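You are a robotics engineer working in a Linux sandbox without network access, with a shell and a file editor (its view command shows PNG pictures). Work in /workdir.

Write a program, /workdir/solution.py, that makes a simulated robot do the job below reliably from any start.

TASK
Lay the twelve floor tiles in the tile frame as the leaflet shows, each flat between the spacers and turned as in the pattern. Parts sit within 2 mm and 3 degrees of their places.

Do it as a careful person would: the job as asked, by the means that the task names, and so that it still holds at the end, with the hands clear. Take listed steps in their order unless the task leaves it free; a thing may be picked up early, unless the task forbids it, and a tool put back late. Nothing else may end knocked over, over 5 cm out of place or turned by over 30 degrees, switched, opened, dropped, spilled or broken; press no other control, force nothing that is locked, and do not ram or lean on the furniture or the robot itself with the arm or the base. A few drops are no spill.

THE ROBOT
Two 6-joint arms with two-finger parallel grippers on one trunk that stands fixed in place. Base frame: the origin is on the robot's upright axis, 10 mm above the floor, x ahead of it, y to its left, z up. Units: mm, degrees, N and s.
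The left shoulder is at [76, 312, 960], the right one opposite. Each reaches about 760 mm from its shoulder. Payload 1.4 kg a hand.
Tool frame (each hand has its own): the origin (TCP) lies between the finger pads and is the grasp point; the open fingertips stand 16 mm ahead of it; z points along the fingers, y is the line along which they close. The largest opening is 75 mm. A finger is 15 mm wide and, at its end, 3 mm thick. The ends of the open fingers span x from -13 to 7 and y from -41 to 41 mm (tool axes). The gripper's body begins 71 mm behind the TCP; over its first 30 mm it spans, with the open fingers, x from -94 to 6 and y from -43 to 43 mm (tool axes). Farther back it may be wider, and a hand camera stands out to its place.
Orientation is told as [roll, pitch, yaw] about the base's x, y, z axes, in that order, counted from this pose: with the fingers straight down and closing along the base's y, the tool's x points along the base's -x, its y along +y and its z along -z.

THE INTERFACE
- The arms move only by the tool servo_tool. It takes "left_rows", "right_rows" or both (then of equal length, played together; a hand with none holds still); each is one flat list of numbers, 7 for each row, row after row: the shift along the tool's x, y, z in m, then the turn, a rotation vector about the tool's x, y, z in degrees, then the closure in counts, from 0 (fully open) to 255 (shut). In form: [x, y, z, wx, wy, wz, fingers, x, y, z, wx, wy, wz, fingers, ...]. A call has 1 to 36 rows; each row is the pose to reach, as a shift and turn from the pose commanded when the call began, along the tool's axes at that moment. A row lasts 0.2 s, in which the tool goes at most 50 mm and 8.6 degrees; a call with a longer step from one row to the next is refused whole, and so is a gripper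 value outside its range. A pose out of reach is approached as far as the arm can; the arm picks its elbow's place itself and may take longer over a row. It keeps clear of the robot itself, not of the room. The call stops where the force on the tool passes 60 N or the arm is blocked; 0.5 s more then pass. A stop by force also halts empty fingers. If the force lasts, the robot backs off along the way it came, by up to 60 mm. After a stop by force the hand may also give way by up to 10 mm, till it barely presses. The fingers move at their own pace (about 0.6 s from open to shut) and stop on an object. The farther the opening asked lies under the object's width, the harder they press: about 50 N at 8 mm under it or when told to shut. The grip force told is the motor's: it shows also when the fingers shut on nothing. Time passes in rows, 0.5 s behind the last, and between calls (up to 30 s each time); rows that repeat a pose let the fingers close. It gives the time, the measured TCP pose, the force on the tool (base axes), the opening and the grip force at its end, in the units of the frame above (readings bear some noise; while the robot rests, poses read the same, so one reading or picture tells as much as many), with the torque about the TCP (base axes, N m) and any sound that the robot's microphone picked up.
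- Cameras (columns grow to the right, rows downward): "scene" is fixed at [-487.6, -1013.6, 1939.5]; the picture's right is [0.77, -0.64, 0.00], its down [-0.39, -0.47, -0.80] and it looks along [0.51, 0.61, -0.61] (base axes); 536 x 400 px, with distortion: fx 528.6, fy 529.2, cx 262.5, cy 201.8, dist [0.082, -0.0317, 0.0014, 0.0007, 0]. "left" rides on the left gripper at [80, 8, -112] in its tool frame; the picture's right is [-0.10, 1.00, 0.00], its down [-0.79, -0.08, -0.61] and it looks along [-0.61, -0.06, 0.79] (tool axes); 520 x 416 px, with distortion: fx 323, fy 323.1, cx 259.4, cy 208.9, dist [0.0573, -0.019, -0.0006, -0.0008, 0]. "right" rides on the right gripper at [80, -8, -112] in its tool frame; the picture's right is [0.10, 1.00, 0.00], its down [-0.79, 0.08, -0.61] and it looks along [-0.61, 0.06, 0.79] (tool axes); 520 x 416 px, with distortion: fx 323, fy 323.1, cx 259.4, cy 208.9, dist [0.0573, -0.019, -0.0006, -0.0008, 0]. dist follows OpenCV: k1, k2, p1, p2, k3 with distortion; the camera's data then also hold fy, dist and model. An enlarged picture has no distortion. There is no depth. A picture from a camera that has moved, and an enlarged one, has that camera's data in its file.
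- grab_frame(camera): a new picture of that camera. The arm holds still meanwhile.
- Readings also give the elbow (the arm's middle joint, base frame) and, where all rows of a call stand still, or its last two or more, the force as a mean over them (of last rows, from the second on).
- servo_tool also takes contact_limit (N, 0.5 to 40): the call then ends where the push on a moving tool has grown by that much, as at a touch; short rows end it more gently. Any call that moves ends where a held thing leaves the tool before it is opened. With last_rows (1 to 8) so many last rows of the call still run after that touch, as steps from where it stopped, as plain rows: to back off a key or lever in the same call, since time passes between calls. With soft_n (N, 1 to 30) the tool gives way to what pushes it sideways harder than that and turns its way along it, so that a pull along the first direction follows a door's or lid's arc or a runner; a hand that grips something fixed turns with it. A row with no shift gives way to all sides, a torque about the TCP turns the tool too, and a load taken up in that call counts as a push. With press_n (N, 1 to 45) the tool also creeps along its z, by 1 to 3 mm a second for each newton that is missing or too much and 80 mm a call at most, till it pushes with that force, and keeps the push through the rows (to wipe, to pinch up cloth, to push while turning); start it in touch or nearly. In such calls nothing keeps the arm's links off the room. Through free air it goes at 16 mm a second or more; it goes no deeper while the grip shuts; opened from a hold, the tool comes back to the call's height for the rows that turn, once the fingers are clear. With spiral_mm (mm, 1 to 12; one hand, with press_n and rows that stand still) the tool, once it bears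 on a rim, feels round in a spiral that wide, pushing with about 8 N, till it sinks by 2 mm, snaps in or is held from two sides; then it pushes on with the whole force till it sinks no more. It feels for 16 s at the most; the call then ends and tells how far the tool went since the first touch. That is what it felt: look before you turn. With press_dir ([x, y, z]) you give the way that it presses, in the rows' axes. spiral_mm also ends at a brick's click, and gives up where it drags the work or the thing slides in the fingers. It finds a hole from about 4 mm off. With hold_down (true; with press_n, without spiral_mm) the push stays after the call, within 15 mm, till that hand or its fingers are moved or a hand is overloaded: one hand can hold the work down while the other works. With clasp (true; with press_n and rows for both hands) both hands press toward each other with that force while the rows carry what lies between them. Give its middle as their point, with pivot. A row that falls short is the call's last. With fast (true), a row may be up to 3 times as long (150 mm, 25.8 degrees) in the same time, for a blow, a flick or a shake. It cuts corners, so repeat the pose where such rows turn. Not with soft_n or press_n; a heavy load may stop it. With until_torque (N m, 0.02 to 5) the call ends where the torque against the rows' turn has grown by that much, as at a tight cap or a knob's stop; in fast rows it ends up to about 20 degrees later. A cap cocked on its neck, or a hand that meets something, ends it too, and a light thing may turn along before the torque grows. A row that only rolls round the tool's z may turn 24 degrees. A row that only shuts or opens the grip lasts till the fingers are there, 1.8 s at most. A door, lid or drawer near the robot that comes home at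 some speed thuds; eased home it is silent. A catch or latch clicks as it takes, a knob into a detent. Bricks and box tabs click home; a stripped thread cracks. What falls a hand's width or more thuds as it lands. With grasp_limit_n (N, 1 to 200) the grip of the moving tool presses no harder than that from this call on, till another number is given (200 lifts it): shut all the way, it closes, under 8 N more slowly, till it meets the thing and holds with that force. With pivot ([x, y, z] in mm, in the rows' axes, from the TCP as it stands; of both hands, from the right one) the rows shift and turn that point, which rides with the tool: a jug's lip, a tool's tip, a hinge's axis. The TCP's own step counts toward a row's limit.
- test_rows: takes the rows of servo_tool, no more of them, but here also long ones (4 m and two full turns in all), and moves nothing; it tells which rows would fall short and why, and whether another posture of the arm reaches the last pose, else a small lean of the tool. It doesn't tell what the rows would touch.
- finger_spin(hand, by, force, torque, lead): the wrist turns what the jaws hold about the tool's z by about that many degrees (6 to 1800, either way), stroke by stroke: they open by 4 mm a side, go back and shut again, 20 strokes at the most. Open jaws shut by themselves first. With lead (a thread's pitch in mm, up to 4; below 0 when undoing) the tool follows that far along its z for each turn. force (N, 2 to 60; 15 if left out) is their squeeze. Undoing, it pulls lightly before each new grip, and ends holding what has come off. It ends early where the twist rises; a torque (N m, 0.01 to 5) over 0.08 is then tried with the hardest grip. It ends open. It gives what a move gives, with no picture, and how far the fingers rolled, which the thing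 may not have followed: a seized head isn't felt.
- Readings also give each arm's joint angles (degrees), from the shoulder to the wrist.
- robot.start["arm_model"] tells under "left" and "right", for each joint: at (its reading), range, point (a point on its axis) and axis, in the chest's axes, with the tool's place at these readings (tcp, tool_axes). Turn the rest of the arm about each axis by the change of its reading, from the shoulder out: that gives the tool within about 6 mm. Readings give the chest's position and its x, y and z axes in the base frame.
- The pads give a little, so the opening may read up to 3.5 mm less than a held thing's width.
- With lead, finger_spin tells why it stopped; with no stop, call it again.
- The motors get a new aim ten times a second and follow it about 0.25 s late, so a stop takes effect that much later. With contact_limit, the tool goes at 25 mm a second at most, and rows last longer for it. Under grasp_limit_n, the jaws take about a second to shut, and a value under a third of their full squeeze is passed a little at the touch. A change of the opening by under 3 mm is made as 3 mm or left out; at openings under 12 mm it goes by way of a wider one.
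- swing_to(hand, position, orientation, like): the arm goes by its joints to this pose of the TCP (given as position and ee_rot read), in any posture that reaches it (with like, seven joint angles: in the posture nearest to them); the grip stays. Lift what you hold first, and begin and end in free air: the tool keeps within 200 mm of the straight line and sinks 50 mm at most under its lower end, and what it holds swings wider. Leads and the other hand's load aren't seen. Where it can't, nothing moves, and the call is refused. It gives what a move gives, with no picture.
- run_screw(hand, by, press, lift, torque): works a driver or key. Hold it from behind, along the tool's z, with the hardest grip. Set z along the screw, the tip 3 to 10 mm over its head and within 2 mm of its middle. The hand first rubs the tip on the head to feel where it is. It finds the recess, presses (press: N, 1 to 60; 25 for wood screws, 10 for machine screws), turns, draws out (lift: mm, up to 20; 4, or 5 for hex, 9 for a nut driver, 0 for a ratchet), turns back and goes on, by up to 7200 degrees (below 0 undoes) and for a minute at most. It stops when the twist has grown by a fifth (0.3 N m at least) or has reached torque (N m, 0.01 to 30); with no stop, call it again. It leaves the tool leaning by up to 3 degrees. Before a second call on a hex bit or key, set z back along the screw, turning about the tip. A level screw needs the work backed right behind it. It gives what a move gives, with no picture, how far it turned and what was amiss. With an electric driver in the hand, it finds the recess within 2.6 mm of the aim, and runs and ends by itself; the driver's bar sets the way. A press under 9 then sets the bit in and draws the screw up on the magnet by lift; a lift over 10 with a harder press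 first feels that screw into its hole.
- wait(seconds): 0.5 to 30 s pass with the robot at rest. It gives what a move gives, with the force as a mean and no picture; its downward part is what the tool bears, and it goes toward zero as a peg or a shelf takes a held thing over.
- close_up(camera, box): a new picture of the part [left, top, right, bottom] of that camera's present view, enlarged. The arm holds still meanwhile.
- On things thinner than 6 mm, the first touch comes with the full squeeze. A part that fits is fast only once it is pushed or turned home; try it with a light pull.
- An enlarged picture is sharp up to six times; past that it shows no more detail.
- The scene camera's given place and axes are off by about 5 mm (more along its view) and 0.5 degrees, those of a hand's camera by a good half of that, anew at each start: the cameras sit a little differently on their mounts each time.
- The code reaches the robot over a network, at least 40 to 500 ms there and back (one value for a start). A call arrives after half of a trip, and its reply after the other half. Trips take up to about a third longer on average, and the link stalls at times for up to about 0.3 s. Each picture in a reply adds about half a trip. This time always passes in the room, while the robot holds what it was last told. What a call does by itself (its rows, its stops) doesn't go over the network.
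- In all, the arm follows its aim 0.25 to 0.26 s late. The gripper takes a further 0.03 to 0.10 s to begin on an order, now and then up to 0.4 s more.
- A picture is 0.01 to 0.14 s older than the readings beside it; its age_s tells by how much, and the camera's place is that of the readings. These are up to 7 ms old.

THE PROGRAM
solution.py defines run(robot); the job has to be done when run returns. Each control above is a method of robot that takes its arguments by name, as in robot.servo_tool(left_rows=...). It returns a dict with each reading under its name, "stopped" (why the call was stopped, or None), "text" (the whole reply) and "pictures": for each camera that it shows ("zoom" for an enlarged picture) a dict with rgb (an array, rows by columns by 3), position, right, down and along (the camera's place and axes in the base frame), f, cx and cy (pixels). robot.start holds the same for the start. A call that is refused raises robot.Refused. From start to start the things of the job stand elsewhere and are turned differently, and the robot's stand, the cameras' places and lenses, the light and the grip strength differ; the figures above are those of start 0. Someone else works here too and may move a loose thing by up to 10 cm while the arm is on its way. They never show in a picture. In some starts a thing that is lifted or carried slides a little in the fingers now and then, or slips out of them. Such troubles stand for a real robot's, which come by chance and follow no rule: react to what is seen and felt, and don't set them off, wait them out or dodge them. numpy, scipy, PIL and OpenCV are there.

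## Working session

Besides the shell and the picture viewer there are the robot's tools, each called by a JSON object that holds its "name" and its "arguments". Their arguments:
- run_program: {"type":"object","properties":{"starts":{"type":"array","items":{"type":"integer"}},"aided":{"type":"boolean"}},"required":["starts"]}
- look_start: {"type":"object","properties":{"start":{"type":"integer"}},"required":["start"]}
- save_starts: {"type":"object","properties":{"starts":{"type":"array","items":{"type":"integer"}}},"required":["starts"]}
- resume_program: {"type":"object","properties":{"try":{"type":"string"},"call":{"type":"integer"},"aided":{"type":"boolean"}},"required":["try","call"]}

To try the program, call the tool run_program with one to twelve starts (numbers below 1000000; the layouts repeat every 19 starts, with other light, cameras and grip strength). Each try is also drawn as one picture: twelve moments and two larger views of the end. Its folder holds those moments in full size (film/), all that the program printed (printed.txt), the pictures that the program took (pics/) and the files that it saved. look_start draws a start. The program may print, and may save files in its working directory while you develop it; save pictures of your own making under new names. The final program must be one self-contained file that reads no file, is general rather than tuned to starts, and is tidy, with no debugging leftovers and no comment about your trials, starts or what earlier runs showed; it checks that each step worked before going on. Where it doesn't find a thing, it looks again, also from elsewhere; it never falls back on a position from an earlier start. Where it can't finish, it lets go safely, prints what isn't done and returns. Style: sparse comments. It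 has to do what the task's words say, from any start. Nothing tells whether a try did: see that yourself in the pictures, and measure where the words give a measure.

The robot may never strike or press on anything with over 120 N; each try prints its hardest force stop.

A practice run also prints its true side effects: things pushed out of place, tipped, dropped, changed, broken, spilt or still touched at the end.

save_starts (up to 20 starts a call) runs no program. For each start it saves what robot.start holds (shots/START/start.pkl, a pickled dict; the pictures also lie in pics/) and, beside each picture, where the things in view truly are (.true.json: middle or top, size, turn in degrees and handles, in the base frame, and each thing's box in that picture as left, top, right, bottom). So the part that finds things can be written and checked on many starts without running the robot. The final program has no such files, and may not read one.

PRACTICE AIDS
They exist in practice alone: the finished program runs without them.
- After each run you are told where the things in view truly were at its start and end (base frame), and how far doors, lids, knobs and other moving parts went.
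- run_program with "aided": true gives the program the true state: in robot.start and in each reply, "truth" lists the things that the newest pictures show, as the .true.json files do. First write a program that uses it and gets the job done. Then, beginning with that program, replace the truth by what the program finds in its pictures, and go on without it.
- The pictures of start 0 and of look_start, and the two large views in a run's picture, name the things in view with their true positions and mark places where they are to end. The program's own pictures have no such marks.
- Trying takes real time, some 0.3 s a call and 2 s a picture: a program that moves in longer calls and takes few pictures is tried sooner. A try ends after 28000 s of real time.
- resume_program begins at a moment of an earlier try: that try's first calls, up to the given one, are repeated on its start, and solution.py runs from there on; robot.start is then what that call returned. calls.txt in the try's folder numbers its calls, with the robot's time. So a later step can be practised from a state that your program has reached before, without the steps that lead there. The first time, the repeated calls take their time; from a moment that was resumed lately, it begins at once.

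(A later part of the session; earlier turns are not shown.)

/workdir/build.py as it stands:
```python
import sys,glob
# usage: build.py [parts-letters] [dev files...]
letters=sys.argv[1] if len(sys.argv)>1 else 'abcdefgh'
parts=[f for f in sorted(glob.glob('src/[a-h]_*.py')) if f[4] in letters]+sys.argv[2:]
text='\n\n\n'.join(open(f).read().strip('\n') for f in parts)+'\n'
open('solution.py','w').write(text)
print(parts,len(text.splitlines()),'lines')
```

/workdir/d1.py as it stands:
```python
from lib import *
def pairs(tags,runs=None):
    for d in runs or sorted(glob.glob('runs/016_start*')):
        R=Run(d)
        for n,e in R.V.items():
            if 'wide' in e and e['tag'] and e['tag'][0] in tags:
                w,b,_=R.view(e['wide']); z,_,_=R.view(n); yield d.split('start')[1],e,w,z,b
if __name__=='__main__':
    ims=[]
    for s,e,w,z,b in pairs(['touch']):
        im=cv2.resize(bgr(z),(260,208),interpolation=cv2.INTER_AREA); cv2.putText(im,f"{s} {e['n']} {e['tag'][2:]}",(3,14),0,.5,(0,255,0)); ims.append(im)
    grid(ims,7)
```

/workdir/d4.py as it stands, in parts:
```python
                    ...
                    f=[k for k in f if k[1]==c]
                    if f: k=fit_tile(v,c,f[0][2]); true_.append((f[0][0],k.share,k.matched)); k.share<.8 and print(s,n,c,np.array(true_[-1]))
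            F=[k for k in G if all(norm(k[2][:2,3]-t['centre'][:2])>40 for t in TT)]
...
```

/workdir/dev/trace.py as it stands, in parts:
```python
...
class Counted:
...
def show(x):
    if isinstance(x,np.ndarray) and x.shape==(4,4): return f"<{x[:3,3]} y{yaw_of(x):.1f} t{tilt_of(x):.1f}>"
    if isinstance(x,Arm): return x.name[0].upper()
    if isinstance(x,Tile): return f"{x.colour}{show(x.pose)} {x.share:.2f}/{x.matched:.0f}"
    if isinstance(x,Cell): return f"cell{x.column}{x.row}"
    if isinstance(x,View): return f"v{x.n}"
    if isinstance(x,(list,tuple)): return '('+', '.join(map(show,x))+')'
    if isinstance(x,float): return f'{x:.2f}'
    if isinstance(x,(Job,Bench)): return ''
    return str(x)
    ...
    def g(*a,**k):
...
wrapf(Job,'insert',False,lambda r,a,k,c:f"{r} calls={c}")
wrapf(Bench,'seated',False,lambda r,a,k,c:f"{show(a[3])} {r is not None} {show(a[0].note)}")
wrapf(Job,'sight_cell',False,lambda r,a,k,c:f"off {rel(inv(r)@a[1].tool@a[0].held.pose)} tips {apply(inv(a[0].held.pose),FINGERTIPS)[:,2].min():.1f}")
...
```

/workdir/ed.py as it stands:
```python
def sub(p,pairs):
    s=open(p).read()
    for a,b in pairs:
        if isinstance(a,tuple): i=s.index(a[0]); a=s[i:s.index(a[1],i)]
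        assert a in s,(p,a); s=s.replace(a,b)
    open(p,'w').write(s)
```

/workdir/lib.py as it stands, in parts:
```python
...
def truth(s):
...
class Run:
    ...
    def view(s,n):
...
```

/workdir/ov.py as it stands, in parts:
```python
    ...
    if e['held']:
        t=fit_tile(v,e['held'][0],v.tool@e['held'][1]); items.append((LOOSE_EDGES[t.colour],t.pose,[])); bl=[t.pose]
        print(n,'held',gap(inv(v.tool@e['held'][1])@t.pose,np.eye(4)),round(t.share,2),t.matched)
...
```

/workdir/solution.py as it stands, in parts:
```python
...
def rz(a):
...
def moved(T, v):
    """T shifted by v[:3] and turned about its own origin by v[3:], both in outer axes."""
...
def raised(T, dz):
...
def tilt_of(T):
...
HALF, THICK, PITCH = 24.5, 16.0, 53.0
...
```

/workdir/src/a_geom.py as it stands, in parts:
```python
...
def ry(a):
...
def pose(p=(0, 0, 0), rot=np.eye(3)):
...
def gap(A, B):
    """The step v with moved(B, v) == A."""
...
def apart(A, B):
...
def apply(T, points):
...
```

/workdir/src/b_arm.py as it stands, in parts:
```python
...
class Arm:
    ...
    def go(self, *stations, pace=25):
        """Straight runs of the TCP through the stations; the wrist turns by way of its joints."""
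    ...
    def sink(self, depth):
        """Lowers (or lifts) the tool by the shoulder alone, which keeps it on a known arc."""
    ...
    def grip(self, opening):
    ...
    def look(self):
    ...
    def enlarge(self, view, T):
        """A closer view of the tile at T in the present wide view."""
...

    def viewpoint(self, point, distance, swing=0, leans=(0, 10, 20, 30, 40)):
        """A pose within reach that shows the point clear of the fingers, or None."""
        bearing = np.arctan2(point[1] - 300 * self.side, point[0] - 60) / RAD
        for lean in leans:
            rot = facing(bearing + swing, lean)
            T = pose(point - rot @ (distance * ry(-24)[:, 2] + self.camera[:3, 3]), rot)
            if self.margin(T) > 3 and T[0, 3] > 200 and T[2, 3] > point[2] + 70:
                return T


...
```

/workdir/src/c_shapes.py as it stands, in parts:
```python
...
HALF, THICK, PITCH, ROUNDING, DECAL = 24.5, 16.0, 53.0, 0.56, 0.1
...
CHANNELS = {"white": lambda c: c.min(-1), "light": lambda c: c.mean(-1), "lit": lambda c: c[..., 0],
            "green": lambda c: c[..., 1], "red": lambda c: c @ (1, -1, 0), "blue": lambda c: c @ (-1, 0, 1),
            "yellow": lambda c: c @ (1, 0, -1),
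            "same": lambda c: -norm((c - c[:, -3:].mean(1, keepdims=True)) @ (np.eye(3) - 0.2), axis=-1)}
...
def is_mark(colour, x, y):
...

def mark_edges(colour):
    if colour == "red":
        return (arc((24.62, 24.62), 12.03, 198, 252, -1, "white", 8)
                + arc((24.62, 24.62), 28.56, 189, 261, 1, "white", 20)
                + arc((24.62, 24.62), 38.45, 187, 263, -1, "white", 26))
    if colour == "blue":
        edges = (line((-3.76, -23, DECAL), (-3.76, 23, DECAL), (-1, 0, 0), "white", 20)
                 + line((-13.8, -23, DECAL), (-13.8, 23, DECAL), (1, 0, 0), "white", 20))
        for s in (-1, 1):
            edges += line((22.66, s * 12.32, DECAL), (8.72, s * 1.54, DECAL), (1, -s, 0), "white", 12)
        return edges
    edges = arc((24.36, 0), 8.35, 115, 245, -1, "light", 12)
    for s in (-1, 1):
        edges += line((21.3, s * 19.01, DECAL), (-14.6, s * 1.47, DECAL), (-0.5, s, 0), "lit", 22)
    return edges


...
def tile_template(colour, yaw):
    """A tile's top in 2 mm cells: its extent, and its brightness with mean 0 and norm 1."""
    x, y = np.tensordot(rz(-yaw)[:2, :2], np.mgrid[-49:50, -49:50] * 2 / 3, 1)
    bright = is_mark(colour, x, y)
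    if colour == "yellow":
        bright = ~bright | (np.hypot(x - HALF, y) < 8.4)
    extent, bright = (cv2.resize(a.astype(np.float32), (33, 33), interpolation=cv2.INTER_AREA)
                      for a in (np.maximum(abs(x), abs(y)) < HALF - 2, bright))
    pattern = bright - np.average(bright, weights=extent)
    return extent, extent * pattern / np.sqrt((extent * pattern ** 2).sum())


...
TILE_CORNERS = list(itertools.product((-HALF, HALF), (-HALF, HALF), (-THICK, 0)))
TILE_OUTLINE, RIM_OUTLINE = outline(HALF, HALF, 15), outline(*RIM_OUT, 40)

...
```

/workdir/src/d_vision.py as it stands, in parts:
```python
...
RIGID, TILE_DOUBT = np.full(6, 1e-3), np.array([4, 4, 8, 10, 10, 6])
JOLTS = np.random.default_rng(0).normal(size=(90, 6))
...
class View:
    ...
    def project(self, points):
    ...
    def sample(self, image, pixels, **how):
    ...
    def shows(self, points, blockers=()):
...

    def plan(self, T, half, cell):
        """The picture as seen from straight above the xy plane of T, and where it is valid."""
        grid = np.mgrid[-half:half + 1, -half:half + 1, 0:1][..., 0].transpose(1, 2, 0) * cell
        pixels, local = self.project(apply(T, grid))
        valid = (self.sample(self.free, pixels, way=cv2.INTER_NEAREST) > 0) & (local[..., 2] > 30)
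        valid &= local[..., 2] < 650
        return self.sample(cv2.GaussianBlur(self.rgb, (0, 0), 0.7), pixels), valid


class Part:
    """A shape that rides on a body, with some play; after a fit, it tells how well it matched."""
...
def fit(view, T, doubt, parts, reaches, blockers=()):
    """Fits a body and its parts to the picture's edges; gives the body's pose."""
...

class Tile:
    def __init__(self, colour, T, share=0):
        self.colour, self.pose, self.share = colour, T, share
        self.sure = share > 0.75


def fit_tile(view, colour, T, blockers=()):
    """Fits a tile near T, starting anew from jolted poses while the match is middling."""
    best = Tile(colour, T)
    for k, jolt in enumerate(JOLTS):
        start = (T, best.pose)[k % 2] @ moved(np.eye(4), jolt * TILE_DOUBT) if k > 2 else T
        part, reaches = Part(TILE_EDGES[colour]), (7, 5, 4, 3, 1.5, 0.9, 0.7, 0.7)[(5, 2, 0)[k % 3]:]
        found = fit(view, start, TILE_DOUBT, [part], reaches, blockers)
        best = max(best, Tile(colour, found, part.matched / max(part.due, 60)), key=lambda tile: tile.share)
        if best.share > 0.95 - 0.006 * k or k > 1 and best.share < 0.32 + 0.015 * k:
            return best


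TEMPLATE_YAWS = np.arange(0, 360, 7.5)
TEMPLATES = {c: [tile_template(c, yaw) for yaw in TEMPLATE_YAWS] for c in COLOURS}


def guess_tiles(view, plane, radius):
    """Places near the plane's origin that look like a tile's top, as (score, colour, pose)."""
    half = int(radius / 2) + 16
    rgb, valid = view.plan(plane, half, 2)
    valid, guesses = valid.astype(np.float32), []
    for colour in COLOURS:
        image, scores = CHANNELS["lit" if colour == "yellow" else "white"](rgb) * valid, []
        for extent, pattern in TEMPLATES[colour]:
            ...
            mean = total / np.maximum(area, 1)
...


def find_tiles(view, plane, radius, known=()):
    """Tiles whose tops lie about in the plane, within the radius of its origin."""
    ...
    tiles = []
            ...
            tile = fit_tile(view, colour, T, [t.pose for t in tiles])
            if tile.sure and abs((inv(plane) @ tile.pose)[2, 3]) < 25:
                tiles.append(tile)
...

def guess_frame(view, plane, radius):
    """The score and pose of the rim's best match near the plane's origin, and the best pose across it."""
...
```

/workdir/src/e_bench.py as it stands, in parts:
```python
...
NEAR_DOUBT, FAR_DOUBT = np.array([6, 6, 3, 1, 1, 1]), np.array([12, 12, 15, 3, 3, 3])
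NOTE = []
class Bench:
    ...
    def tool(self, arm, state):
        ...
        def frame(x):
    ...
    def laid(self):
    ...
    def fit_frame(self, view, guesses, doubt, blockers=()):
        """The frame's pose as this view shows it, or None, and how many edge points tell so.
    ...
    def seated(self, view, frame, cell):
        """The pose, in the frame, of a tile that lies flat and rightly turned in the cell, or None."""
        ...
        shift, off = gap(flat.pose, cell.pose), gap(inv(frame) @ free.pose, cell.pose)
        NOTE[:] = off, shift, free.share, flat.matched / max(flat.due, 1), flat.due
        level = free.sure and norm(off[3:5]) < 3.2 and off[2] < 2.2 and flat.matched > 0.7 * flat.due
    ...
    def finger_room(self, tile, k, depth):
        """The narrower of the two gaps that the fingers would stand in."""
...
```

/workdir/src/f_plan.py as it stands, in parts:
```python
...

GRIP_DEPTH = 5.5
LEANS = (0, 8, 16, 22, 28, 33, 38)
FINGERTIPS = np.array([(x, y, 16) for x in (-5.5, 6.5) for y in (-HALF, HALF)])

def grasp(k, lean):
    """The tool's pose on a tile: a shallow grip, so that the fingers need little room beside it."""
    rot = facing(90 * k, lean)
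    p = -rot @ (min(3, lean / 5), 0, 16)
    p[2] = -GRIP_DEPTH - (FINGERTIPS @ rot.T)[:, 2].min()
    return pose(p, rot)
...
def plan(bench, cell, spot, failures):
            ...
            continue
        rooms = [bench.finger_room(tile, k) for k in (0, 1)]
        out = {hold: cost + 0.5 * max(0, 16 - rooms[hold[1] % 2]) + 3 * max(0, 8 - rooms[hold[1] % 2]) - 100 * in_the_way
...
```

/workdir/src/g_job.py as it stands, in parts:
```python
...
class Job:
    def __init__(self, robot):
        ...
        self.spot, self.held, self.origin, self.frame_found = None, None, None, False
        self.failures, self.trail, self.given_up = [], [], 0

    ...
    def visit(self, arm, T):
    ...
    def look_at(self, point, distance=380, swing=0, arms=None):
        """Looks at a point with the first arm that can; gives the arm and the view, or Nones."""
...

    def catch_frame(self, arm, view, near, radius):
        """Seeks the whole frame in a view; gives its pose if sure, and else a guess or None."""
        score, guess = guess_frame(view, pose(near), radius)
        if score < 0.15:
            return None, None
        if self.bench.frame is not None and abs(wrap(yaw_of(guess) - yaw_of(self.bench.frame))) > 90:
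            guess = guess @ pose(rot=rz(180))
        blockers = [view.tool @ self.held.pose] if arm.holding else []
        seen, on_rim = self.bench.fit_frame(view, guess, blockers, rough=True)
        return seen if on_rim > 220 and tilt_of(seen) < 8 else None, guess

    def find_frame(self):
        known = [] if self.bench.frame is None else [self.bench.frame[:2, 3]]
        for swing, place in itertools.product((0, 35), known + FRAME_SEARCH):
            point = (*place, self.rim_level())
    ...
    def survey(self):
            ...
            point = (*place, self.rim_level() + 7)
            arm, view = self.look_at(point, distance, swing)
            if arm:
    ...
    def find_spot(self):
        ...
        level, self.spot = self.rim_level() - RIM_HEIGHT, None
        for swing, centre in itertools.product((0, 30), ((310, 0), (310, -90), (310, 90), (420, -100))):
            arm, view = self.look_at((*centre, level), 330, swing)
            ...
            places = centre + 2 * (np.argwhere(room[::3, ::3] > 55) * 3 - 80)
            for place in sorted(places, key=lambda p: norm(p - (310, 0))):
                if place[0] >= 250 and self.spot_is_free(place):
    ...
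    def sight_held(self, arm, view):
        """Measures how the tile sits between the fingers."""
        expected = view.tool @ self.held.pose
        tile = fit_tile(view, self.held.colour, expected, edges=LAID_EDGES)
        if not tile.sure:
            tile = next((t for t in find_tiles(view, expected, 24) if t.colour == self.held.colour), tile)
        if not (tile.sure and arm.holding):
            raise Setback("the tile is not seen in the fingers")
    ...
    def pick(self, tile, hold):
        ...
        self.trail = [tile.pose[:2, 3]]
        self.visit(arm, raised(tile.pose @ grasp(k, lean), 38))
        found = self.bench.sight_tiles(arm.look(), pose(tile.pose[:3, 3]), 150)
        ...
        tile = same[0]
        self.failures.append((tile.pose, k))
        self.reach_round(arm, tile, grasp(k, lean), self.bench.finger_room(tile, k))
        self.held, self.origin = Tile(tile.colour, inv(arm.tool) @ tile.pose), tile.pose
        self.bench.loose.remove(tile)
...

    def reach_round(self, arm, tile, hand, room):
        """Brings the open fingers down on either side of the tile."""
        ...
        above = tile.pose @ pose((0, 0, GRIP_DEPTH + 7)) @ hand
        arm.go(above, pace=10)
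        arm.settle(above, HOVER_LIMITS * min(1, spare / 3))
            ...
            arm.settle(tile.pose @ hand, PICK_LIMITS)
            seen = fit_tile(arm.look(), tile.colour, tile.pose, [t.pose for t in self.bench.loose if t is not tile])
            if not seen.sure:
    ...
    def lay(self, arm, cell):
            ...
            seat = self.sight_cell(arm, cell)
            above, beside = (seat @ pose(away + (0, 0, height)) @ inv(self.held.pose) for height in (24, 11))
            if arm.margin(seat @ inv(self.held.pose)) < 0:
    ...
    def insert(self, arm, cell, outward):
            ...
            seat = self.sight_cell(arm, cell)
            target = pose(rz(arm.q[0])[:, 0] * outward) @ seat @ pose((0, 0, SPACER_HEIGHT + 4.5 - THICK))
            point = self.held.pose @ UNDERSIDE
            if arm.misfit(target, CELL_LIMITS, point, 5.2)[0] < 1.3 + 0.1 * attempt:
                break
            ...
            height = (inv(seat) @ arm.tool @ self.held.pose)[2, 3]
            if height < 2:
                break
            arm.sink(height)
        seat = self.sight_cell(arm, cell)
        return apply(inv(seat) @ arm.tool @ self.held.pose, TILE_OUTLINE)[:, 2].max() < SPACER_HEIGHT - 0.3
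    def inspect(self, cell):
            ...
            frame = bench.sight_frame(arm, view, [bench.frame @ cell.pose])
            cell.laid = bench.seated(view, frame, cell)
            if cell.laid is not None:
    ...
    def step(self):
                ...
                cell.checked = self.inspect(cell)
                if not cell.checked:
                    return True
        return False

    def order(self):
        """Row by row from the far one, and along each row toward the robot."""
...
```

```bash
cd /workdir && sed -i 's/k.matched/tilt_of(k.pose),k.pose[2,3]-z/g; s/F\[:4\]/F[:12]/' d4.py && time python3 d4.py
```

```text
  false 0 53 yellow [477.21 545.39] [ 0.63  0.66 48.11  5.15] 48.10950581618946
  false 0 53 yellow [411.21 705.39] [ 0.60  0.68 42.54  4.73] 42.53740555525983
  false 0 55 yellow [590.36 665.73] [ 0.70  0.73 52.83  8.25] 52.827772643217614
  false 0 55 yellow [686.36 467.73] [0.65 0.64 4.36 3.14] 4.361521461404625
  false 0 55 yellow [748.36 289.73] [ 0.61  0.58 17.60 -0.67] 17.595609732861302
  false 0 57 red [739.99 268.41] [ 0.70  0.69 16.11 -4.64] 16.10941984040207
  false 0 57 blue [725.99 246.41] [ 0.69  0.72 20.43  4.18] 20.427753053038362
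  false 0 57 blue [729.99 258.41] [ 0.68  0.75 22.30  0.55] 22.299730881796343
  false 0 57 red [799.99 348.41] [ 0.67  0.62 12.07  5.85] 12.073124357624547
  false 0 57 blue [699.99 114.41] [ 0.66  0.75 10.90  4.71] 10.90136349403033
  false 0 61 yellow [ 611.08 -387.26] [ 0.73  0.55 10.91 -0.13] 10.91254910266757
  false 0 61 yellow [ 627.08 -353.26] [ 0.69  0.76  6.93 -3.70] 6.932480858792142
  false 0 61 yellow [ 489.08 -221.26] [ 0.62  0.73 39.37  5.36] 39.37019064593302
  false 0 63 yellow [ 606.27 -481.18] [ 0.76  0.58 23.13 -2.00] 23.128987206649697
  false 0 63 yellow [ 606.27 -415.18] [ 0.70  0.57  3.10 -5.61] 3.104912668021524
  false 0 63 yellow [ 490.27 -229.18] [ 0.69  0.62 35.23  5.13] 35.2263069011756
  false 0 65 yellow [ 645.03 -410.83] [ 0.72  0.55 13.94 -1.92] 13.938477961085905
  false 0 65 yellow [ 493.03 -228.83] [ 0.63  0.58 41.94  5.73] 41.93533822449198
  false 0 65 yellow [ 727.03 -376.83] [ 0.62  0.57 14.37  2.07] 14.369979576061716
0 dt 0.63 27
  false 11 54 yellow [501.28 341.88] [ 0.72  0.60 56.56 -1.46] 56.56270561524788
  false 11 54 yellow [557.28 543.88] [ 0.67  0.70 50.28  3.16] 50.28190840298941
  false 11 56 yellow [508.19 425.97] [ 0.77  0.75 29.65 24.12] 29.645674610666415
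  false 11 56 yellow [614.19 685.97] [ 0.72  0.56 25.71  7.06] 25.70670936751894
  false 11 56 yellow [516.19 603.97] [ 0.72  0.57 33.62 -3.12] 33.623060552685295
  false 11 58 blue [776.20 681.15] [ 0.79  0.69 13.77 -2.43] 13.771774654178149
  false 11 58 blue [740.20 685.15] [0.70 0.70 8.54 1.54] 8.544891578454928
  false 11 64 yellow [ 629.36 -131.27] [ 0.81  0.59 24.15  1.08] 24.151139408181734
  false 11 64 yellow [631.36  -3.27] [ 0.76  0.64 21.66 -4.03] 21.657202207435102
  false 11 64 yellow [599.36   6.73] [ 0.72  0.63 27.12 19.28] 27.115508339105098
  false 11 64 blue [505.36 -45.27] [  0.69   0.81  22.31 -10.12] 22.312292331478982
  false 11 64 red [ 633.36 -185.27] [ 0.69  0.66  6.87 -6.18] 6.871882293645508
  false 11 64 blue [389.36 -45.27] [ 0.66  0.59 17.50  3.08] 17.499393188660083
  false 11 66 yellow [ 434.96 -294.45] [ 0.68  0.62 43.11  3.56] 43.11322609210508
  false 11 68 red [ 719.01 -168.39] [ 0.78  0.56  6.26 -0.32] 6.258568159321904
  false 11 68 yellow [ 603.01 -274.39] [ 0.76  0.62 32.42  5.78] 32.424673021847354
  false 11 68 blue [ 723.01 -178.39] [ 0.67  0.70 16.47 -5.71] 16.473476482432762
  false 11 68 blue [ 707.01 -184.39] [ 0.63  0.70 12.63  6.34] 12.62878739166891
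  false 11 70 yellow [779.33   4.92] [ 0.88  0.63 42.32  4.92] 42.31662376581585
  false 11 70 yellow [ 633.33 -131.08] [ 0.81  0.60 22.13  2.41] 22.126926545914362
  false 11 70 yellow [ 755.33 -155.08] [ 0.79  0.70 38.24  1.24] 38.24433256243724
  false 11 70 red [ 711.33 -177.08] [ 0.71  0.56 14.84 -1.99] 14.836584673638463
  false 11 70 blue [487.33 -45.08] [ 0.71  0.55 11.67 -8.62] 11.665148161199967
  false 11 70 blue [ 713.33 -207.08] [ 0.71  0.65  6.37 -1.40] 6.365834825752966
  false 11 70 blue [517.33 -45.08] [ 0.69  0.55 17.22  4.29] 17.220120294952586
  false 11 70 red [ 627.33 -257.08] [ 0.69  0.55 14.02 -2.29] 14.015477879428838
11 dt 0.68 50
  false 13 51 yellow [423.86 546.07] [ 0.65  0.56 25.29 17.12] 25.2869302030169
  false 13 53 yellow [664.52 364.89] [ 0.65  0.57  8.58 -3.12] 8.577323632598835
  false 13 53 blue [334.52 728.89] [ 0.65  0.60  6.83 -4.31] 6.831535850844694
  false 13 55 blue [788.88 324.50] [ 0.63  0.76 33.49 19.01] 33.489094144044635
  false 13 55 blue [770.88 316.50] [ 0.63  0.62 13.32 -3.90] 13.323855269535274
  false 13 57 blue [774.49 409.07] [ 0.71  0.58 34.70 -9.20] 34.69599001506634
  false 13 57 yellow [792.49 283.07] [ 0.68  0.60 34.10  3.32] 34.095290591460135
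  false 13 57 red [730.49 229.07] [ 0.65  0.63 13.98 -4.53] 13.977310371573553
  false 13 57 blue [774.49 359.07] [ 0.65  0.66 12.98  6.98] 12.983989255321086
  false 13 61 yellow [ 629.88 -343.41] [ 0.75  0.60 20.87  2.40] 20.871085105459745
  false 13 63 yellow [ 596.36 -304.18] [ 0.72  0.55 12.63  1.09] 12.627583591630005
  false 13 63 yellow [ 578.36 -326.18] [ 0.64  0.56 18.12  0.29] 18.11808204220747
  false 13 65 yellow [ 632.25 -304.65] [0.70 0.56 9.81 8.29] 9.809268460285926
  false 13 67 blue [484.85  30.68] [ 0.74  0.57 16.56  3.77] 16.564376152497488
  false 13 67 blue [448.85  28.68] [ 0.67  0.63 21.43  4.22] 21.43424084007021
13 dt 0.62 44
  false 17 55 red [626.35 592.00] [0.83 0.57 7.55 3.54] 7.553730044367278
  false 17 55 yellow [624.35 610.00] [ 0.70  0.63 35.20 -4.94] 35.197158194146155
  false 17 57 blue [783.27 596.30] [ 0.82  0.61  9.11 -0.23] 9.109328189833573
  false 17 57 yellow [535.27 740.30] [ 0.76  0.56 14.64 -2.94] 14.641951497722756
  false 17 57 blue [739.27 604.30] [ 0.75  0.59 11.28  4.03] 11.2785373139102
  false 17 59 yellow [689.10 102.81] [ 0.71  0.71 26.30  2.61] 26.29987357189509
  false 17 59 blue [491.10 520.81] [ 0.65  0.71 36.53 11.37] 36.53034610682988
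  false 17 63 yellow [ 661.38 -190.29] [ 0.68  0.56 25.73  4.55] 25.732037056100893
  false 17 63 yellow [ 671.38 -132.29] [ 0.68  0.60 16.14  4.38] 16.137293453340526
  false 17 65 blue [ 507.67 -153.67] [ 0.70  0.60 13.84  4.27] 13.836745533031603
  false 17 65 blue [ 477.67 -151.67] [ 0.69  0.55 10.74  2.28] 10.744694979114264
  false 17 67 blue [ 508.62 -152.97] [0.70 0.69 7.06 4.14] 7.06093547773369
  false 17 69 yellow [ 680.96 -131.32] [ 0.80  0.60 18.83  5.76] 18.831736852549472
  false 17 69 red [ 774.96 -179.32] [ 0.73  0.59 14.80  2.72] 14.796011518150978
  false 17 69 red [ 788.96 -107.32] [ 0.73  0.65 14.17  4.19] 14.167020110577289
  false 17 69 red [ 684.96 -187.32] [ 0.70  0.59 29.68  6.57] 29.682068588632347
  false 17 69 blue [800.96 -53.32] [ 0.68  0.62 12.38 -5.75] 12.384777206239217
17 dt 0.61 33
  false 3 54 yellow [541.25 527.44] [ 0.67  0.73 53.91  5.23] 53.913913581900765
  false 3 56 yellow [625.71 665.14] [ 0.73  0.60 30.54 -3.30] 30.538972288469882
  false 3 58 blue [769.91 659.39] [ 0.83  0.65 11.19  3.23] 11.186842578235654
  false 3 58 blue [731.91 661.39] [ 0.79  0.67 14.97 -3.23] 14.971078234279894
  false 3 58 yellow [551.91 649.39] [ 0.69  0.60 31.53  1.34] 31.52685237647933
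  false 3 60 yellow [514.66 410.47] [ 0.64  0.62 34.47  4.64] 34.46554057896023
  false 3 64 red [627.94  10.90] [ 0.63  0.65 40.15 -5.07] 40.15294525068839
  false 3 66 yellow [ 488.98 -344.99] [ 0.62  0.64 39.49 10.74] 39.4903297174191
  false 3 68 yellow [ 703.90 -149.90] [ 0.85  0.63 23.71 -2.51] 23.70596690360065
  false 3 68 yellow [ 631.90 -527.90] [ 0.64  0.57 24.81  0.44] 24.81282493746024
  false 3 68 yellow [ 489.90 -345.90] [ 0.61  0.65 54.36  7.65] 54.362998837606156
  false 3 70 blue [740.65 -92.72] [0.70 0.69 7.21 0.87] 7.211179645791448
  false 3 70 red [736.65 -50.72] [ 0.68  0.60 14.53  2.19] 14.53265169843668
  false 3 70 red [ 732.65 -110.72] [ 0.66  0.59 20.13 -4.28] 20.126045458442267
  false 3 70 yellow [ 756.65 -132.72] [ 0.64  0.62 20.40  0.14] 20.3975297393307
3 dt 0.59 34
  false 4 69 yellow [426.08 561.25] [ 0.68  0.56 20.00 -6.86] 19.995156258182703
  false 4 73 blue [588.59 719.37] [ 0.62  0.67 30.11  3.23] 30.112077654893827
  false 4 75 red [742.70 288.93] [ 0.69  0.60 14.32 -2.00] 14.323947513603084
  false 4 75 red [704.70  98.93] [ 0.67  0.64 15.29 -1.47] 15.28738990562647
  false 4 85 red [782.91   1.13] [ 0.80  0.71  1.96 -0.47] 1.9626145732303186
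  false 4 85 yellow [710.91 -48.87] [ 0.66  0.62 14.91  1.98] 14.910898358187604
  false 4 85 yellow [800.91 -12.87] [ 0.63  0.55 16.55  6.10] 16.551705427784853
  false 4 85 red [684.91 -38.87] [ 0.61  0.75 35.04  9.73] 35.04112778129644
4 dt 0.6 32
  false 6 94 yellow [622.81 621.79] [ 0.73  0.60 32.49 -1.89] 32.494119441146445
  false 6 96 blue [804.73 630.82] [ 0.76  0.62 20.50  5.39] 20.49874135714917
  false 6 98 yellow [659.91 499.88] [ 0.72  0.64 31.03  6.54] 31.03056944159175
  false 6 106 blue [ 741.89 -161.70] [ 0.68  0.72 11.06 -2.36] 11.060760824360445
  false 6 108 yellow [746.61 -65.41] [ 0.86  0.68 10.38 13.11] 10.379930124223662
  false 6 108 blue [ 738.61 -211.41] [ 0.73  0.61 33.12 22.43] 33.11831733986982
  false 6 108 yellow [ 706.61 -207.41] [ 0.73  0.74 26.63 -0.86] 26.62542855281365
  false 6 108 blue [ 742.61 -165.41] [ 0.70  0.70  6.60 -0.63] 6.596278643905251
  false 6 108 red [ 730.61 -181.41] [ 0.68  0.64 20.79  1.78] 20.79217289253865
6 dt 0.6 53
[[ 0.93  0.91  0.15 -6.17]
 [ 0.94  0.96  0.28 -3.95]
 [ 0.96  0.99  0.56 -2.08]
 [ 0.97  1.00  0.82 -0.68]]
[[ 0.68  0.41 10.79  0.02]
 [ 0.78  0.66 34.85  7.59]
 [ 0.88  0.81 56.56 24.12]]
real	1m28.979s
user	1m28.560s
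sys	0m0.355s
```

```bash
cd /workdir && python3 - <<'EOF'
from ed import sub
sub('src/c_shapes.py',[
("def mark_edges",'''def is_bright(colour, x, y):
    if colour == "yellow":
        return ~is_mark(colour, x, y) | (np.hypot(x - HALF, y) < 8.4)
    return is_mark(colour, x, y)


def brightness(colour, rgb):
    return CHANNELS["lit" if colour == "yellow" else "white"](rgb)


def mark_edges'''),
(("    bright = is_mark(colour, x, y)\n","    extent, bright ="),""),
("< HALF - 2, bright))","< HALF - 2, is_bright(colour, x, y)))"),
("TILE_OUTLINE, RIM","TILE_TOP = np.mgrid[-23:24:2, -23:24:2, 0:1].reshape(3, -1).T\nTILE_OUTLINE, RIM"),
])
sub('src/d_vision.py',[
('CHANNELS["lit" if colour == "yellow" else "white"](rgb)','brightness(colour, rgb)'),
("    def plan(self",'''    def likeness(self, colour, T, blockers=()):
        """The correlation of a tile's pattern at T with the picture."""
        points = TILE_TOP[self.shows(apply(T, TILE_TOP), blockers)]
        if len(points) < 0.4 * len(TILE_TOP):
            return 0
        seen = brightness(colour, self.sample(self.rgb, self.project(apply(T, points))[0][None])[0])
        seen, due = (a - a.mean() for a in (seen, is_bright(colour, *points.T[:2])))
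        return seen @ due / (norm(seen) * norm(due) + 1e-9)

    def plan(self'''),
])
EOF
cat > d4.py <<'EOF'
from d1 import *
true_,false_,near=[],[],[]
for d in sorted(glob.glob('runs/016_start*')):
    R=Run(d); s=int(d.split('start')[1]); TT=[t for t in truth(s) if t['name'].endswith('tile')]
    for n,e in R.V.items():
        if e['tag'] and e['tag'][0]=='survey':
            v,b,_=R.view(n)
            z=b.frame[2,3]+7; ray=v.tool[:3,:3]@ry(-24)[:,2]; o=v.pose[:3,3]+ray*(z-v.pose[2,3])/ray[2]
            G=sorted(guess_tiles(v,pose(o),230),key=lambda g:-g[0])
            for t in TT:
                c=t['name'].split()[0]; T=pose((*t['centre'][:2],z))
                if abs(T[:2,3]-o[:2]).max()<205 and v.shows(apply(T,1.3*TILE_OUTLINE)).mean()>.95:
                    f=[k for k in G if apart(k[2],T)<28 and k[1]==c]
                    k=fit_tile(v,c,f[0][2]); true_.append((k.share,v.likeness(c,k.pose)))
            F=[k for k in G if all(norm(k[2][:2,3]-t['centre'][:2])>40 for t in TT)]
            for f in F[:12]:
                k=fit_tile(v,f[1],f[2]); false_.append((k.share,v.likeness(f[1],k.pose)))
for s,e,w,z,b in pairs(['over','round','lifted','high','touch']):
    c=e['tag'][1]; k=fit_tile(w,c,e['at']); k2=fit_tile(z,c,k.pose); near.append((k.share,w.likeness(c,k.pose),k2.share,z.likeness(c,k2.pose),norm(gap(k.pose,k2.pose))))
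for a in (true_,false_,near):
    a=np.array(a); print(np.percentile(np.c_[a,a[:,0]*a[:,1]],[0,1,5,50,99,100],axis=0).T)
EOF
python3 d4.py
```

```text
[[0.91 0.93 0.96 1.00 1.00 1.00]
 [0.93 0.94 0.96 0.98 0.99 0.99]
 [0.85 0.89 0.92 0.97 0.99 0.99]]
[[ 0.17  0.21  0.26  0.41  0.75  0.81]
 [-0.19  0.06  0.44  0.66  0.88  0.93]
 [-0.09  0.04  0.14  0.26  0.60  0.69]]
[[0.80 0.84 0.93 0.99 1.00 1.00]
 [0.80 0.83 0.88 0.97 0.99 0.99]
 [0.81 0.86 0.89 0.99 1.00 1.00]
 [0.81 0.82 0.88 0.98 1.00 1.00]
 [0.06 0.08 0.12 0.32 1.92 2.59]
 [0.74 0.79 0.84 0.95 0.99 0.99]]
```

```bash
cd /workdir && python3 - <<'EOF'
from ed import sub
sub('src/d_vision.py',[
(("class Tile:","TEMPLATE_YAWS = "),'''class Tile:
    def __init__(self, colour, T, match=0):
        self.colour, self.pose, self.match = colour, T, match
        self.sure = match > 0.63


def fit_tile(view, colour, T, blockers=()):
    """Fits a tile near T, starting anew from jolted poses while the match is middling."""
    best = Tile(colour, T)
    for k, jolt in enumerate(JOLTS):
        start = (T, best.pose)[k % 2] @ moved(np.eye(4), jolt * TILE_DOUBT) if k > 2 else T
        part, reaches = Part(TILE_EDGES[colour]), (7, 5, 4, 3, 1.5, 0.9, 0.7, 0.7)[(5, 2, 0)[k % 3]:]
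        found = fit(view, start, TILE_DOUBT, [part], reaches, blockers)
        match = part.matched / max(part.due, 60) * view.likeness(colour, found, blockers)
        if match > best.match:
            best = Tile(colour, found, match)
        if best.match > 0.91 - 0.006 * k or k > 1 and best.match < min(0.25 + 0.015 * k, 0.7):
            return best


'''),
("if tile.sure and abs((inv(plane) @ tile.pose)[2, 3]) < 25:","if tile.match > 0.73 and abs((inv(plane) @ tile.pose)[2, 3]) < 28:"),
("[:40]","[:30]"),
])
sub('src/e_bench.py',[("free.share","free.match")])
sub('src/b_arm.py',[
("    def viewpoint(",'''    def measure(self, view, colour, T, blockers=()):
        """Fits a tile in the wide view, and then more finely in a closer one."""
        tile = fit_tile(view, colour, T, blockers)
        if not tile.sure:
            tile = next((t for t in find_tiles(view, T, 24) if t.colour == colour), tile)
        finer = fit_tile(self.enlarge(view, tile.pose), colour, tile.pose, blockers)
        return finer if finer.match > tile.match - 0.15 else tile

    def viewpoint('''),
])
sub('src/f_plan.py',[
("GRIP_DEPTH = 5.5\n","DEEP, SHALLOW = 8.0, 4.0\n"),
("def grasp(k, lean):","def grasp(k, lean, depth=DEEP):"),
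("a shallow grip, so that the fingers need little room beside it.","only the thin fingertips reach down beside it."),
("-GRIP_DEPTH","-depth"),
("rooms = [bench.finger_room(tile, k) for k in (0, 1)]","rooms = [max(bench.finger_room(tile, k, DEEP), min(8, bench.finger_room(tile, k, SHALLOW))) for k in (0, 1)]"),
])
sub('src/g_job.py',[
(("    def catch_frame","    def find_frame"),'''    def catch_frame(self, arm, view, near, radius):
        """Seeks the frame in a view; gives its pose if most of it shows, and where to look next."""
        score, guesses = guess_frame(view, pose(near), radius)
        if score < 0.15:
            return None, None
        if self.bench.frame is not None:
            guesses = [T @ pose(rot=rz(180 * (T[:2, 0] @ self.bench.frame[:2, 0] < 0))) for T in guesses]
        blockers = [view.tool @ self.held.pose] if arm.holding else []
        seen, matched = self.bench.fit_frame(view, guesses, FAR_DOUBT, blockers)
        if seen is None or tilt_of(seen) > 9:
            return None, guesses[0]
        return seen if matched > 300 else None, seen

'''),
("(310, 0), (310, -90), (310, 90)","(330, 0), (330, -90), (330, 90)"),("norm(p - (310, 0))","norm(p - (340, 0))"),
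(("        expected = view.tool @ self.held.pose","        if not (tile.sure and arm.holding)"),"        tile = arm.measure(view, self.held.colour, view.tool @ self.held.pose)\n"),
("self.visit(arm, raised(tile.pose @ grasp(k, lean), 38))","self.failures.append((tile.pose, k))\n        self.visit(arm, raised(tile.pose @ grasp(k, lean), 42))"),
("""        self.failures.append((tile.pose, k))
        self.reach_round(arm, tile, grasp(k, lean), self.bench.finger_room(tile, k))
""","""        self.reach_round(arm, tile, k, lean)
"""),
(("    def reach_round","        arm.go(above, pace=10)"),'''    def reach_round(self, arm, tile, k, lean):
        """Brings the open fingers down on either side of the tile, less deep where room is short."""
        depth = max(DEEP, SHALLOW, key=lambda d: min(8, self.bench.finger_room(tile, k, d)))
        hand, spare = grasp(k, lean, depth), np.clip((self.bench.finger_room(tile, k, depth) - 3) / 2, 0.8, 8)
        arm.grip(2 * (HALF + spare))
        above = tile.pose @ pose((0, 0, depth + 7)) @ hand
'''),
("seen = fit_tile(arm.look(), tile.colour, tile.pose, [t.pose for t in self.bench.loose if t is not tile])","seen = arm.measure(arm.look(), tile.colour, tile.pose, [t.pose for t in self.bench.loose if t is not tile])"),
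("SPACER_HEIGHT + 4.5 - THICK","SPACER_HEIGHT + 5 - THICK"),("point, 5.2)","point, 5.7)"),
("""            if height < 2:
                break
            arm.sink(height)
""","""            if height < 3.2:
                break
            arm.sink(height - 1.5)
"""),
("for height in (24, 11))","for height in (24, 12))"),
("cell.laid = bench.seated(view, frame, cell)","cell.laid = bench.seated(arm.enlarge(view, frame @ cell.pose), frame, cell)"),
("""                if not cell.checked:
                    return True
        return False
""","""                if not cell.checked:
                    return True
        self.given_up, self.rounds = 0, self.rounds + 1
        return len(self.bench.laid()) < len(self.bench.cells) and self.rounds < 3
"""),
("self.failures, self.trail, self.given_up = [], [], 0","self.failures, self.trail, self.given_up, self.rounds = [], [], 0, 0"),
("arm, view = self.look_at(point, distance, swing)","arm, view = self.look_at(point, distance - 30 * self.rounds, swing + 15 * self.rounds)"),
])
sub('dev/trace.py',[("{x.share:.2f}/{x.matched:.0f}","{x.match:.2f}"),("show(a[0].note)","show(NOTE)")])
EOF
sed -i 's/LOOSE_EDGES/TILE_EDGES/g; s/LAID_EDGES/TILE_EDGES/g' ov.py; python3 build.py abcdefg dev/trace.py && python3 -m pyflakes solution.py 2>/dev/null | head; grep -n "GRIP_DEPTH\|LOOSE_EDGES\|LAID_EDGES\|\.share" solution.py; python3 -c "import solution"
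```

```text
['src/a_geom.py', 'src/b_arm.py', 'src/c_shapes.py', 'src/d_vision.py', 'src/e_bench.py', 'src/f_plan.py', 'src/g_job.py', 'dev/trace.py'] 1366 lines
```

{"name": "run_program", "arguments": {"starts": [3,6,0,11,4,13]}}

```text
start 3: the program ran to its end; ended at 1341 s after 721 calls; force stops 0; side effects: none; picture: runs/017_start3/film.png
truly, at the start (base frame, mm): tile frame middle [530.0, 36.0, 758.0], turned -77.0 degrees; red corner tile middle [534.0, -228.0, 768.0], turned -6.0 degrees; blue border tile middle [464.0, 356.0, 768.0], turned -90.0 degrees; blue border tile middle [527.0, -310.0, 768.0], turned 178.0 degrees; red corner tile middle [463.0, 438.0, 768.0], turned -1.0 degrees; blue border tile middle [465.0, 274.0, 768.0], turned -89.0 degrees; yellow centre tile middle [521.0, -392.0, 768.0], turned -6.0 degrees; yellow centre tile middle [546.0, 357.0, 768.0], turned 0.0 degrees; blue border tile middle [452.0, -222.0, 768.0], turned 88.0 degrees; red corner tile middle [439.0, -385.0, 768.0], turned -95.0 degrees; blue border tile middle [545.0, 439.0, 768.0], turned -179.0 degrees; blue border tile middle [446.0, -303.0, 768.0], turned -6.0 degrees; red corner tile middle [547.0, 275.0, 768.0], turned 0.0 degrees; first tile board middle [505.0, 357.0, 754.0], turned -90.0 degrees; second tile board middle [486.0, -307.0, 754.0], turned -94.0 degrees; green plug middle [508.0, 725.0, 766.0], turned 41.0 degrees
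truly, at the end (base frame, mm): tile frame middle [530.0, 36.0, 758.0], turned -77.0 degrees; red corner tile middle [497.0, -55.0, 771.0], turned 103.0 degrees; blue border tile middle [513.0, 114.0, 771.0], turned 13.0 degrees; blue border tile middle [588.0, 21.0, 771.0], turned -77.0 degrees; red corner tile middle [565.0, 126.0, 771.0], turned -77.0 degrees; blue border tile middle [577.0, 73.0, 771.0], turned -77.0 degrees; yellow centre tile middle [537.0, 9.0, 771.0], turned 103.0 degrees; yellow centre tile middle [525.0, 61.0, 771.0], turned -77.0 degrees; blue border tile middle [549.0, -42.0, 771.0], turned -167.0 degrees; red corner tile middle [601.0, -30.0, 771.0], turned -167.0 degrees; blue border tile middle [472.0, 50.0, 771.0], turned 103.0 degrees; blue border tile middle [485.0, -1.0, 771.0], turned 103.0 degrees; red corner tile middle [460.0, 101.0, 771.0], turned 13.0 degrees; second tile board middle [486.0, -307.0, 754.0], turned -94.0 degrees; first tile board middle [505.0, 357.0, 754.0], turned -90.0 degrees; green plug middle [508.0, 725.0, 766.0], turned 41.0 degrees
All twelve tiles are laid.

start 6: the program ran to its end; ended at 8096 s after 3549 calls; force stops 0; side effects: none; picture: runs/017_start6/film.png
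truly, at the start (base frame, mm): tile frame middle [559.0, 44.0, 751.0], turned 91.0 degrees; red corner tile middle [579.0, -300.0, 760.0], turned 156.0 degrees; blue border tile middle [534.0, 342.0, 760.0], turned 161.0 degrees; blue border tile middle [545.0, -378.0, 760.0], turned 167.0 degrees; red corner tile middle [521.0, 425.0, 760.0], turned 25.0 degrees; blue border tile middle [511.0, 243.0, 760.0], turned -94.0 degrees; yellow centre tile middle [523.0, -457.0, 760.0], turned -17.0 degrees; yellow centre tile middle [600.0, 318.0, 760.0], turned -5.0 degrees; blue border tile middle [488.0, -277.0, 760.0], turned 77.0 degrees; red corner tile middle [444.0, -435.0, 760.0], turned -106.0 degrees; blue border tile middle [607.0, 399.0, 760.0], turned 176.0 degrees; blue border tile middle [466.0, -356.0, 760.0], turned -17.0 degrees; red corner tile middle [593.0, 236.0, 760.0], turned -5.0 degrees; second tile board middle [505.0, -367.0, 746.0], turned -105.0 degrees; first tile board middle [559.0, 321.0, 746.0], turned -95.0 degrees
truly, at the end (base frame, mm): tile frame middle [560.0, 44.0, 751.0], turned 91.0 degrees; red corner tile middle [615.0, -35.0, 763.0], turned -179.0 degrees; blue border tile middle [557.0, 124.0, 763.0], turned 2.0 degrees; blue border tile middle [562.0, -35.0, 763.0], turned -179.0 degrees; red corner tile middle [611.0, 126.0, 763.0], turned -89.0 degrees; blue border tile middle [613.0, 19.0, 763.0], turned -89.0 degrees; yellow centre tile middle [560.0, 19.0, 763.0], turned 91.0 degrees; yellow centre tile middle [560.0, 71.0, 763.0], turned -89.0 degrees; blue border tile middle [507.0, 17.0, 763.0], turned 91.0 degrees; red corner tile middle [508.0, -37.0, 763.0], turned 91.0 degrees; blue border tile middle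 [505.0, 69.0, 763.0], turned 91.0 degrees; blue border tile middle [613.0, 72.0, 763.0], turned -89.0 degrees; red corner tile middle [504.0, 123.0, 763.0], turned 1.0 degrees; second tile board middle [505.0, -367.0, 746.0], turned -105.0 degrees; first tile board middle [559.0, 321.0, 746.0], turned -95.0 degrees
Setback: the tile does not go into its cell.
Setback: the tile does not go into its cell.
Setback: the tile does not go into its cell.
Setback: the tile does not go into its cell.
Setback: the tile does not go into its cell.
Setback: left arm: the pose was not reached.
All twelve tiles are laid.

start 0: the program ran to its end; ended at 3382 s after 1741 calls; force stops 0; side effects: none; picture: runs/017_start0/film.png
truly, at the start (base frame, mm): tile frame middle [469.0, 175.0, 741.0], turned -96.0 degrees; red corner tile middle [530.0, -110.0, 750.0], turned -1.0 degrees; blue border tile middle [430.0, 487.0, 750.0], turned -89.0 degrees; blue border tile middle [531.0, -191.0, 750.0], turned -177.0 degrees; red corner tile middle [428.0, 569.0, 750.0], turned 0.0 degrees; blue border tile middle [432.0, 405.0, 750.0], turned -88.0 degrees; yellow centre tile middle [532.0, -273.0, 750.0], turned -1.0 degrees; yellow centre tile middle [512.0, 489.0, 750.0], turned 1.0 degrees; blue border tile middle [448.0, -110.0, 750.0], turned 93.0 degrees; red corner tile middle [464.0, -277.0, 750.0], turned 168.0 degrees; blue border tile middle [510.0, 571.0, 750.0], turned -178.0 degrees; blue border tile middle [449.0, -192.0, 750.0], turned -1.0 degrees; red corner tile middle [514.0, 407.0, 750.0], turned 1.0 degrees; first tile board middle [471.0, 488.0, 736.0], turned -89.0 degrees; second tile board middle [490.0, -192.0, 736.0],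 turned -89.0 degrees
truly, at the end (base frame, mm): tile frame middle [468.0, 175.0, 741.0], turned -96.0 degrees; red corner tile middle [408.0, 100.0, 753.0], turned 84.0 degrees; blue border tile middle [519.0, 144.0, 753.0], turned -96.0 degrees; blue border tile middle [460.0, 95.0, 753.0], turned 174.0 degrees; red corner tile middle [530.0, 248.0, 753.0], turned -96.0 degrees; blue border tile middle [524.0, 196.0, 753.0], turned -95.0 degrees; yellow centre tile middle [466.0, 148.0, 753.0], turned 84.0 degrees; yellow centre tile middle [472.0, 201.0, 753.0], turned -96.0 degrees; blue border tile middle [413.0, 155.0, 753.0], turned 84.0 degrees; red corner tile middle [423.0, 260.0, 753.0], turned -6.0 degrees; blue border tile middle [476.0, 255.0, 753.0], turned -6.0 degrees; blue border tile middle [419.0, 206.0, 753.0], turned 84.0 degrees; red corner tile middle [514.0, 91.0, 753.0], turned 174.0 degrees; first tile board middle [471.0, 488.0, 736.0], turned -89.0 degrees; second tile board middle [490.0, -192.0, 736.0], turned -89.0 degrees
Setback: left arm: stopped in row 13 (left hand): the held thing left the tool; the commanded pose is now the measured one.
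Setback: left arm: stopped in row 13 (left hand): the held thing left the tool; the commanded pose is now the measured one.
Setback: the tile does not go into its cell.
All twelve tiles are laid.

start 11: the program ran to its end; ended at 1296 s after 686 calls; force stops 0; side effects: none; picture: runs/017_start11/film.png
truly, at the start (base frame, mm): tile frame middle [461.0, 85.0, 748.0], turned -90.0 degrees; red corner tile middle [469.0, -186.0, 758.0], turned -3.0 degrees; blue border tile middle [449.0, 396.0, 758.0], turned -98.0 degrees; blue border tile middle [468.0, -268.0, 758.0], turned -179.0 degrees; red corner tile middle [460.0, 478.0, 758.0], turned -9.0 degrees; blue border tile middle [438.0, 315.0, 758.0], turned -97.0 degrees; yellow centre tile middle [470.0, -368.0, 758.0], turned 159.0 degrees; yellow centre tile middle [530.0, 385.0, 758.0], turned -8.0 degrees; blue border tile middle [393.0, -168.0, 758.0], turned 43.0 degrees; red corner tile middle [385.0, -349.0, 758.0], turned -92.0 degrees; blue border tile middle [541.0, 467.0, 758.0], turned 173.0 degrees; blue border tile middle [386.0, -267.0, 758.0], turned -3.0 degrees; red corner tile middle [519.0, 304.0, 758.0], turned -8.0 degrees; second tile board middle [427.0, -268.0, 744.0], turned -91.0 degrees; first tile board middle [489.0, 391.0, 744.0], turned -98.0 degrees; tile leaflet middle [719.0, -99.0, 870.0], turned -97.0 degrees
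truly, at the end (base frame, mm): tile frame middle [461.0, 85.0, 748.0], turned -90.0 degrees; red corner tile middle [407.0, 6.0, 761.0], turned 90.0 degrees; blue border tile middle [515.0, 112.0, 761.0], turned -90.0 degrees; blue border tile middle [460.0, 5.0, 761.0], turned 180.0 degrees; red corner tile middle [516.0, 164.0, 761.0], turned -90.0 degrees; blue border tile middle [515.0, 58.0, 761.0], turned -91.0 degrees; yellow centre tile middle [462.0, 113.0, 761.0], turned -90.0 degrees; yellow centre tile middle [461.0, 60.0, 761.0], turned 90.0 degrees; blue border tile middle [408.0, 112.0, 761.0], turned 90.0 degrees; red corner tile middle [513.0, 6.0, 761.0], turned 180.0 degrees; blue border tile middle [461.0, 165.0, 761.0], turned -1.0 degrees; blue border tile middle [408.0, 60.0, 761.0], turned 90.0 degrees; red corner tile middle [408.0, 166.0, 761.0], turned 0.0 degrees; first tile board middle [489.0, 391.0, 744.0], turned -98.0 degrees; second tile board middle [427.0, -268.0, 744.0], turned -91.0 degrees
All twelve tiles are laid.

start 4: the program ran to its end; ended at 4350 s after 2367 calls; force stops 0; side effects: none; picture: runs/017_start4/film.png
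truly, at the start (base frame, mm): tile frame middle [463.0, 204.0, 751.0], turned 171.0 degrees; red corner tile middle [501.0, -78.0, 761.0], turned -3.0 degrees; blue border tile middle [379.0, 523.0, 761.0], turned -90.0 degrees; blue border tile middle [490.0, -157.0, 761.0], turned -64.0 degrees; red corner tile middle [379.0, 605.0, 761.0], turned -1.0 degrees; blue border tile middle [374.0, 406.0, 761.0], turned -94.0 degrees; yellow centre tile middle [499.0, -242.0, 761.0], turned -3.0 degrees; yellow centre tile middle [456.0, 532.0, 761.0], turned -67.0 degrees; blue border tile middle [419.0, -77.0, 761.0], turned 91.0 degrees; red corner tile middle [412.0, -264.0, 761.0], turned 85.0 degrees; blue border tile middle [461.0, 604.0, 761.0], turned -179.0 degrees; blue border tile middle [418.0, -159.0, 761.0], turned -3.0 degrees; red corner tile middle [478.0, 429.0, 761.0], turned 149.0 degrees; first tile board middle [420.0, 523.0, 747.0], turned -90.0 degrees; second tile board middle [459.0, -160.0, 747.0], turned -91.0 degrees
truly, at the end (base frame, mm): tile frame middle [464.0, 203.0, 751.0], turned 171.0 degrees; red corner tile middle [376.0, 163.0, 764.0], turned 81.0 degrees; blue border tile middle [447.0, 260.0, 764.0], turned -9.0 degrees; blue border tile middle [430.0, 156.0, 764.0], turned 171.0 degrees; red corner tile middle [551.0, 243.0, 764.0], turned -99.0 degrees; blue border tile middle [499.0, 252.0, 764.0], turned -9.0 degrees; yellow centre tile middle [439.0, 208.0, 764.0], turned -9.0 degrees; yellow centre tile middle [491.0, 198.0, 764.0], turned 171.0 degrees; blue border tile middle [385.0, 216.0, 764.0], turned 81.0 degrees; red corner tile middle [535.0, 139.0, 764.0], turned 171.0 degrees; blue border tile middle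 [542.0, 191.0, 764.0], turned -99.0 degrees; blue border tile middle [482.0, 146.0, 764.0], turned 171.0 degrees; red corner tile middle [393.0, 268.0, 764.0], turned -9.0 degrees; first tile board middle [420.0, 523.0, 747.0], turned -90.0 degrees; second tile board middle [459.0, -160.0, 747.0], turned -90.0 degrees
Setback: the tile does not go into its cell.
Setback: the tile does not go into its cell.
Setback: the tile does not go into its cell.
Setback: the tile does not go into its cell.
Setback: the tile does not go into its cell.
Setback: the tile does not go into its cell.
Setback: the tile does not go into its cell.
All twelve tiles are laid.

start 13: the program ran to its end; ended at 1636 s after 894 calls; force stops 0; side effects: none; picture: runs/017_start13/film.png
truly, at the start (base frame, mm): tile frame middle [463.0, 155.0, 749.0], turned 91.0 degrees; red corner tile middle [574.0, -38.0, 759.0], turned -63.0 degrees; blue border tile middle [387.0, 496.0, 759.0], turned -87.0 degrees; blue border tile middle [575.0, -118.0, 759.0], turned -170.0 degrees; red corner tile middle [383.0, 578.0, 759.0], turned 2.0 degrees; blue border tile middle [391.0, 414.0, 759.0], turned -86.0 degrees; yellow centre tile middle [586.0, -199.0, 759.0], turned 6.0 degrees; yellow centre tile middle [458.0, 507.0, 759.0], turned 17.0 degrees; blue border tile middle [482.0, -48.0, 759.0], turned 100.0 degrees; red corner tile middle [505.0, -211.0, 759.0], turned -83.0 degrees; blue border tile middle [465.0, 582.0, 759.0], turned -176.0 degrees; blue border tile middle [503.0, -138.0, 759.0], turned -73.0 degrees; red corner tile middle [473.0, 418.0, 759.0], turned 3.0 degrees; first tile board middle [428.0, 498.0, 745.0], turned -87.0 degrees;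 green plug middle [358.0, 888.0, 757.0], turned -175.0 degrees
truly, at the end (base frame, mm): tile frame middle [463.0, 155.0, 749.0], turned 91.0 degrees; red corner tile middle [408.0, 234.0, 762.0], turned 1.0 degrees; blue border tile middle [517.0, 182.0, 762.0], turned -89.0 degrees; blue border tile middle [409.0, 180.0, 762.0], turned 91.0 degrees; red corner tile middle [516.0, 236.0, 762.0], turned -89.0 degrees; blue border tile middle [517.0, 130.0, 762.0], turned -89.0 degrees; yellow centre tile middle [464.0, 182.0, 762.0], turned -89.0 degrees; yellow centre tile middle [465.0, 129.0, 762.0], turned 91.0 degrees; blue border tile middle [462.0, 234.0, 762.0], turned 1.0 degrees; red corner tile middle [411.0, 74.0, 762.0], turned 91.0 degrees; blue border tile middle [466.0, 75.0, 762.0], turned -179.0 degrees; blue border tile middle [410.0, 127.0, 762.0], turned 91.0 degrees; red corner tile middle [518.0, 77.0, 762.0], turned -179.0 degrees; first tile board middle [428.0, 498.0, 745.0], turned -87.0 degrees
All twelve tiles are laid.
```

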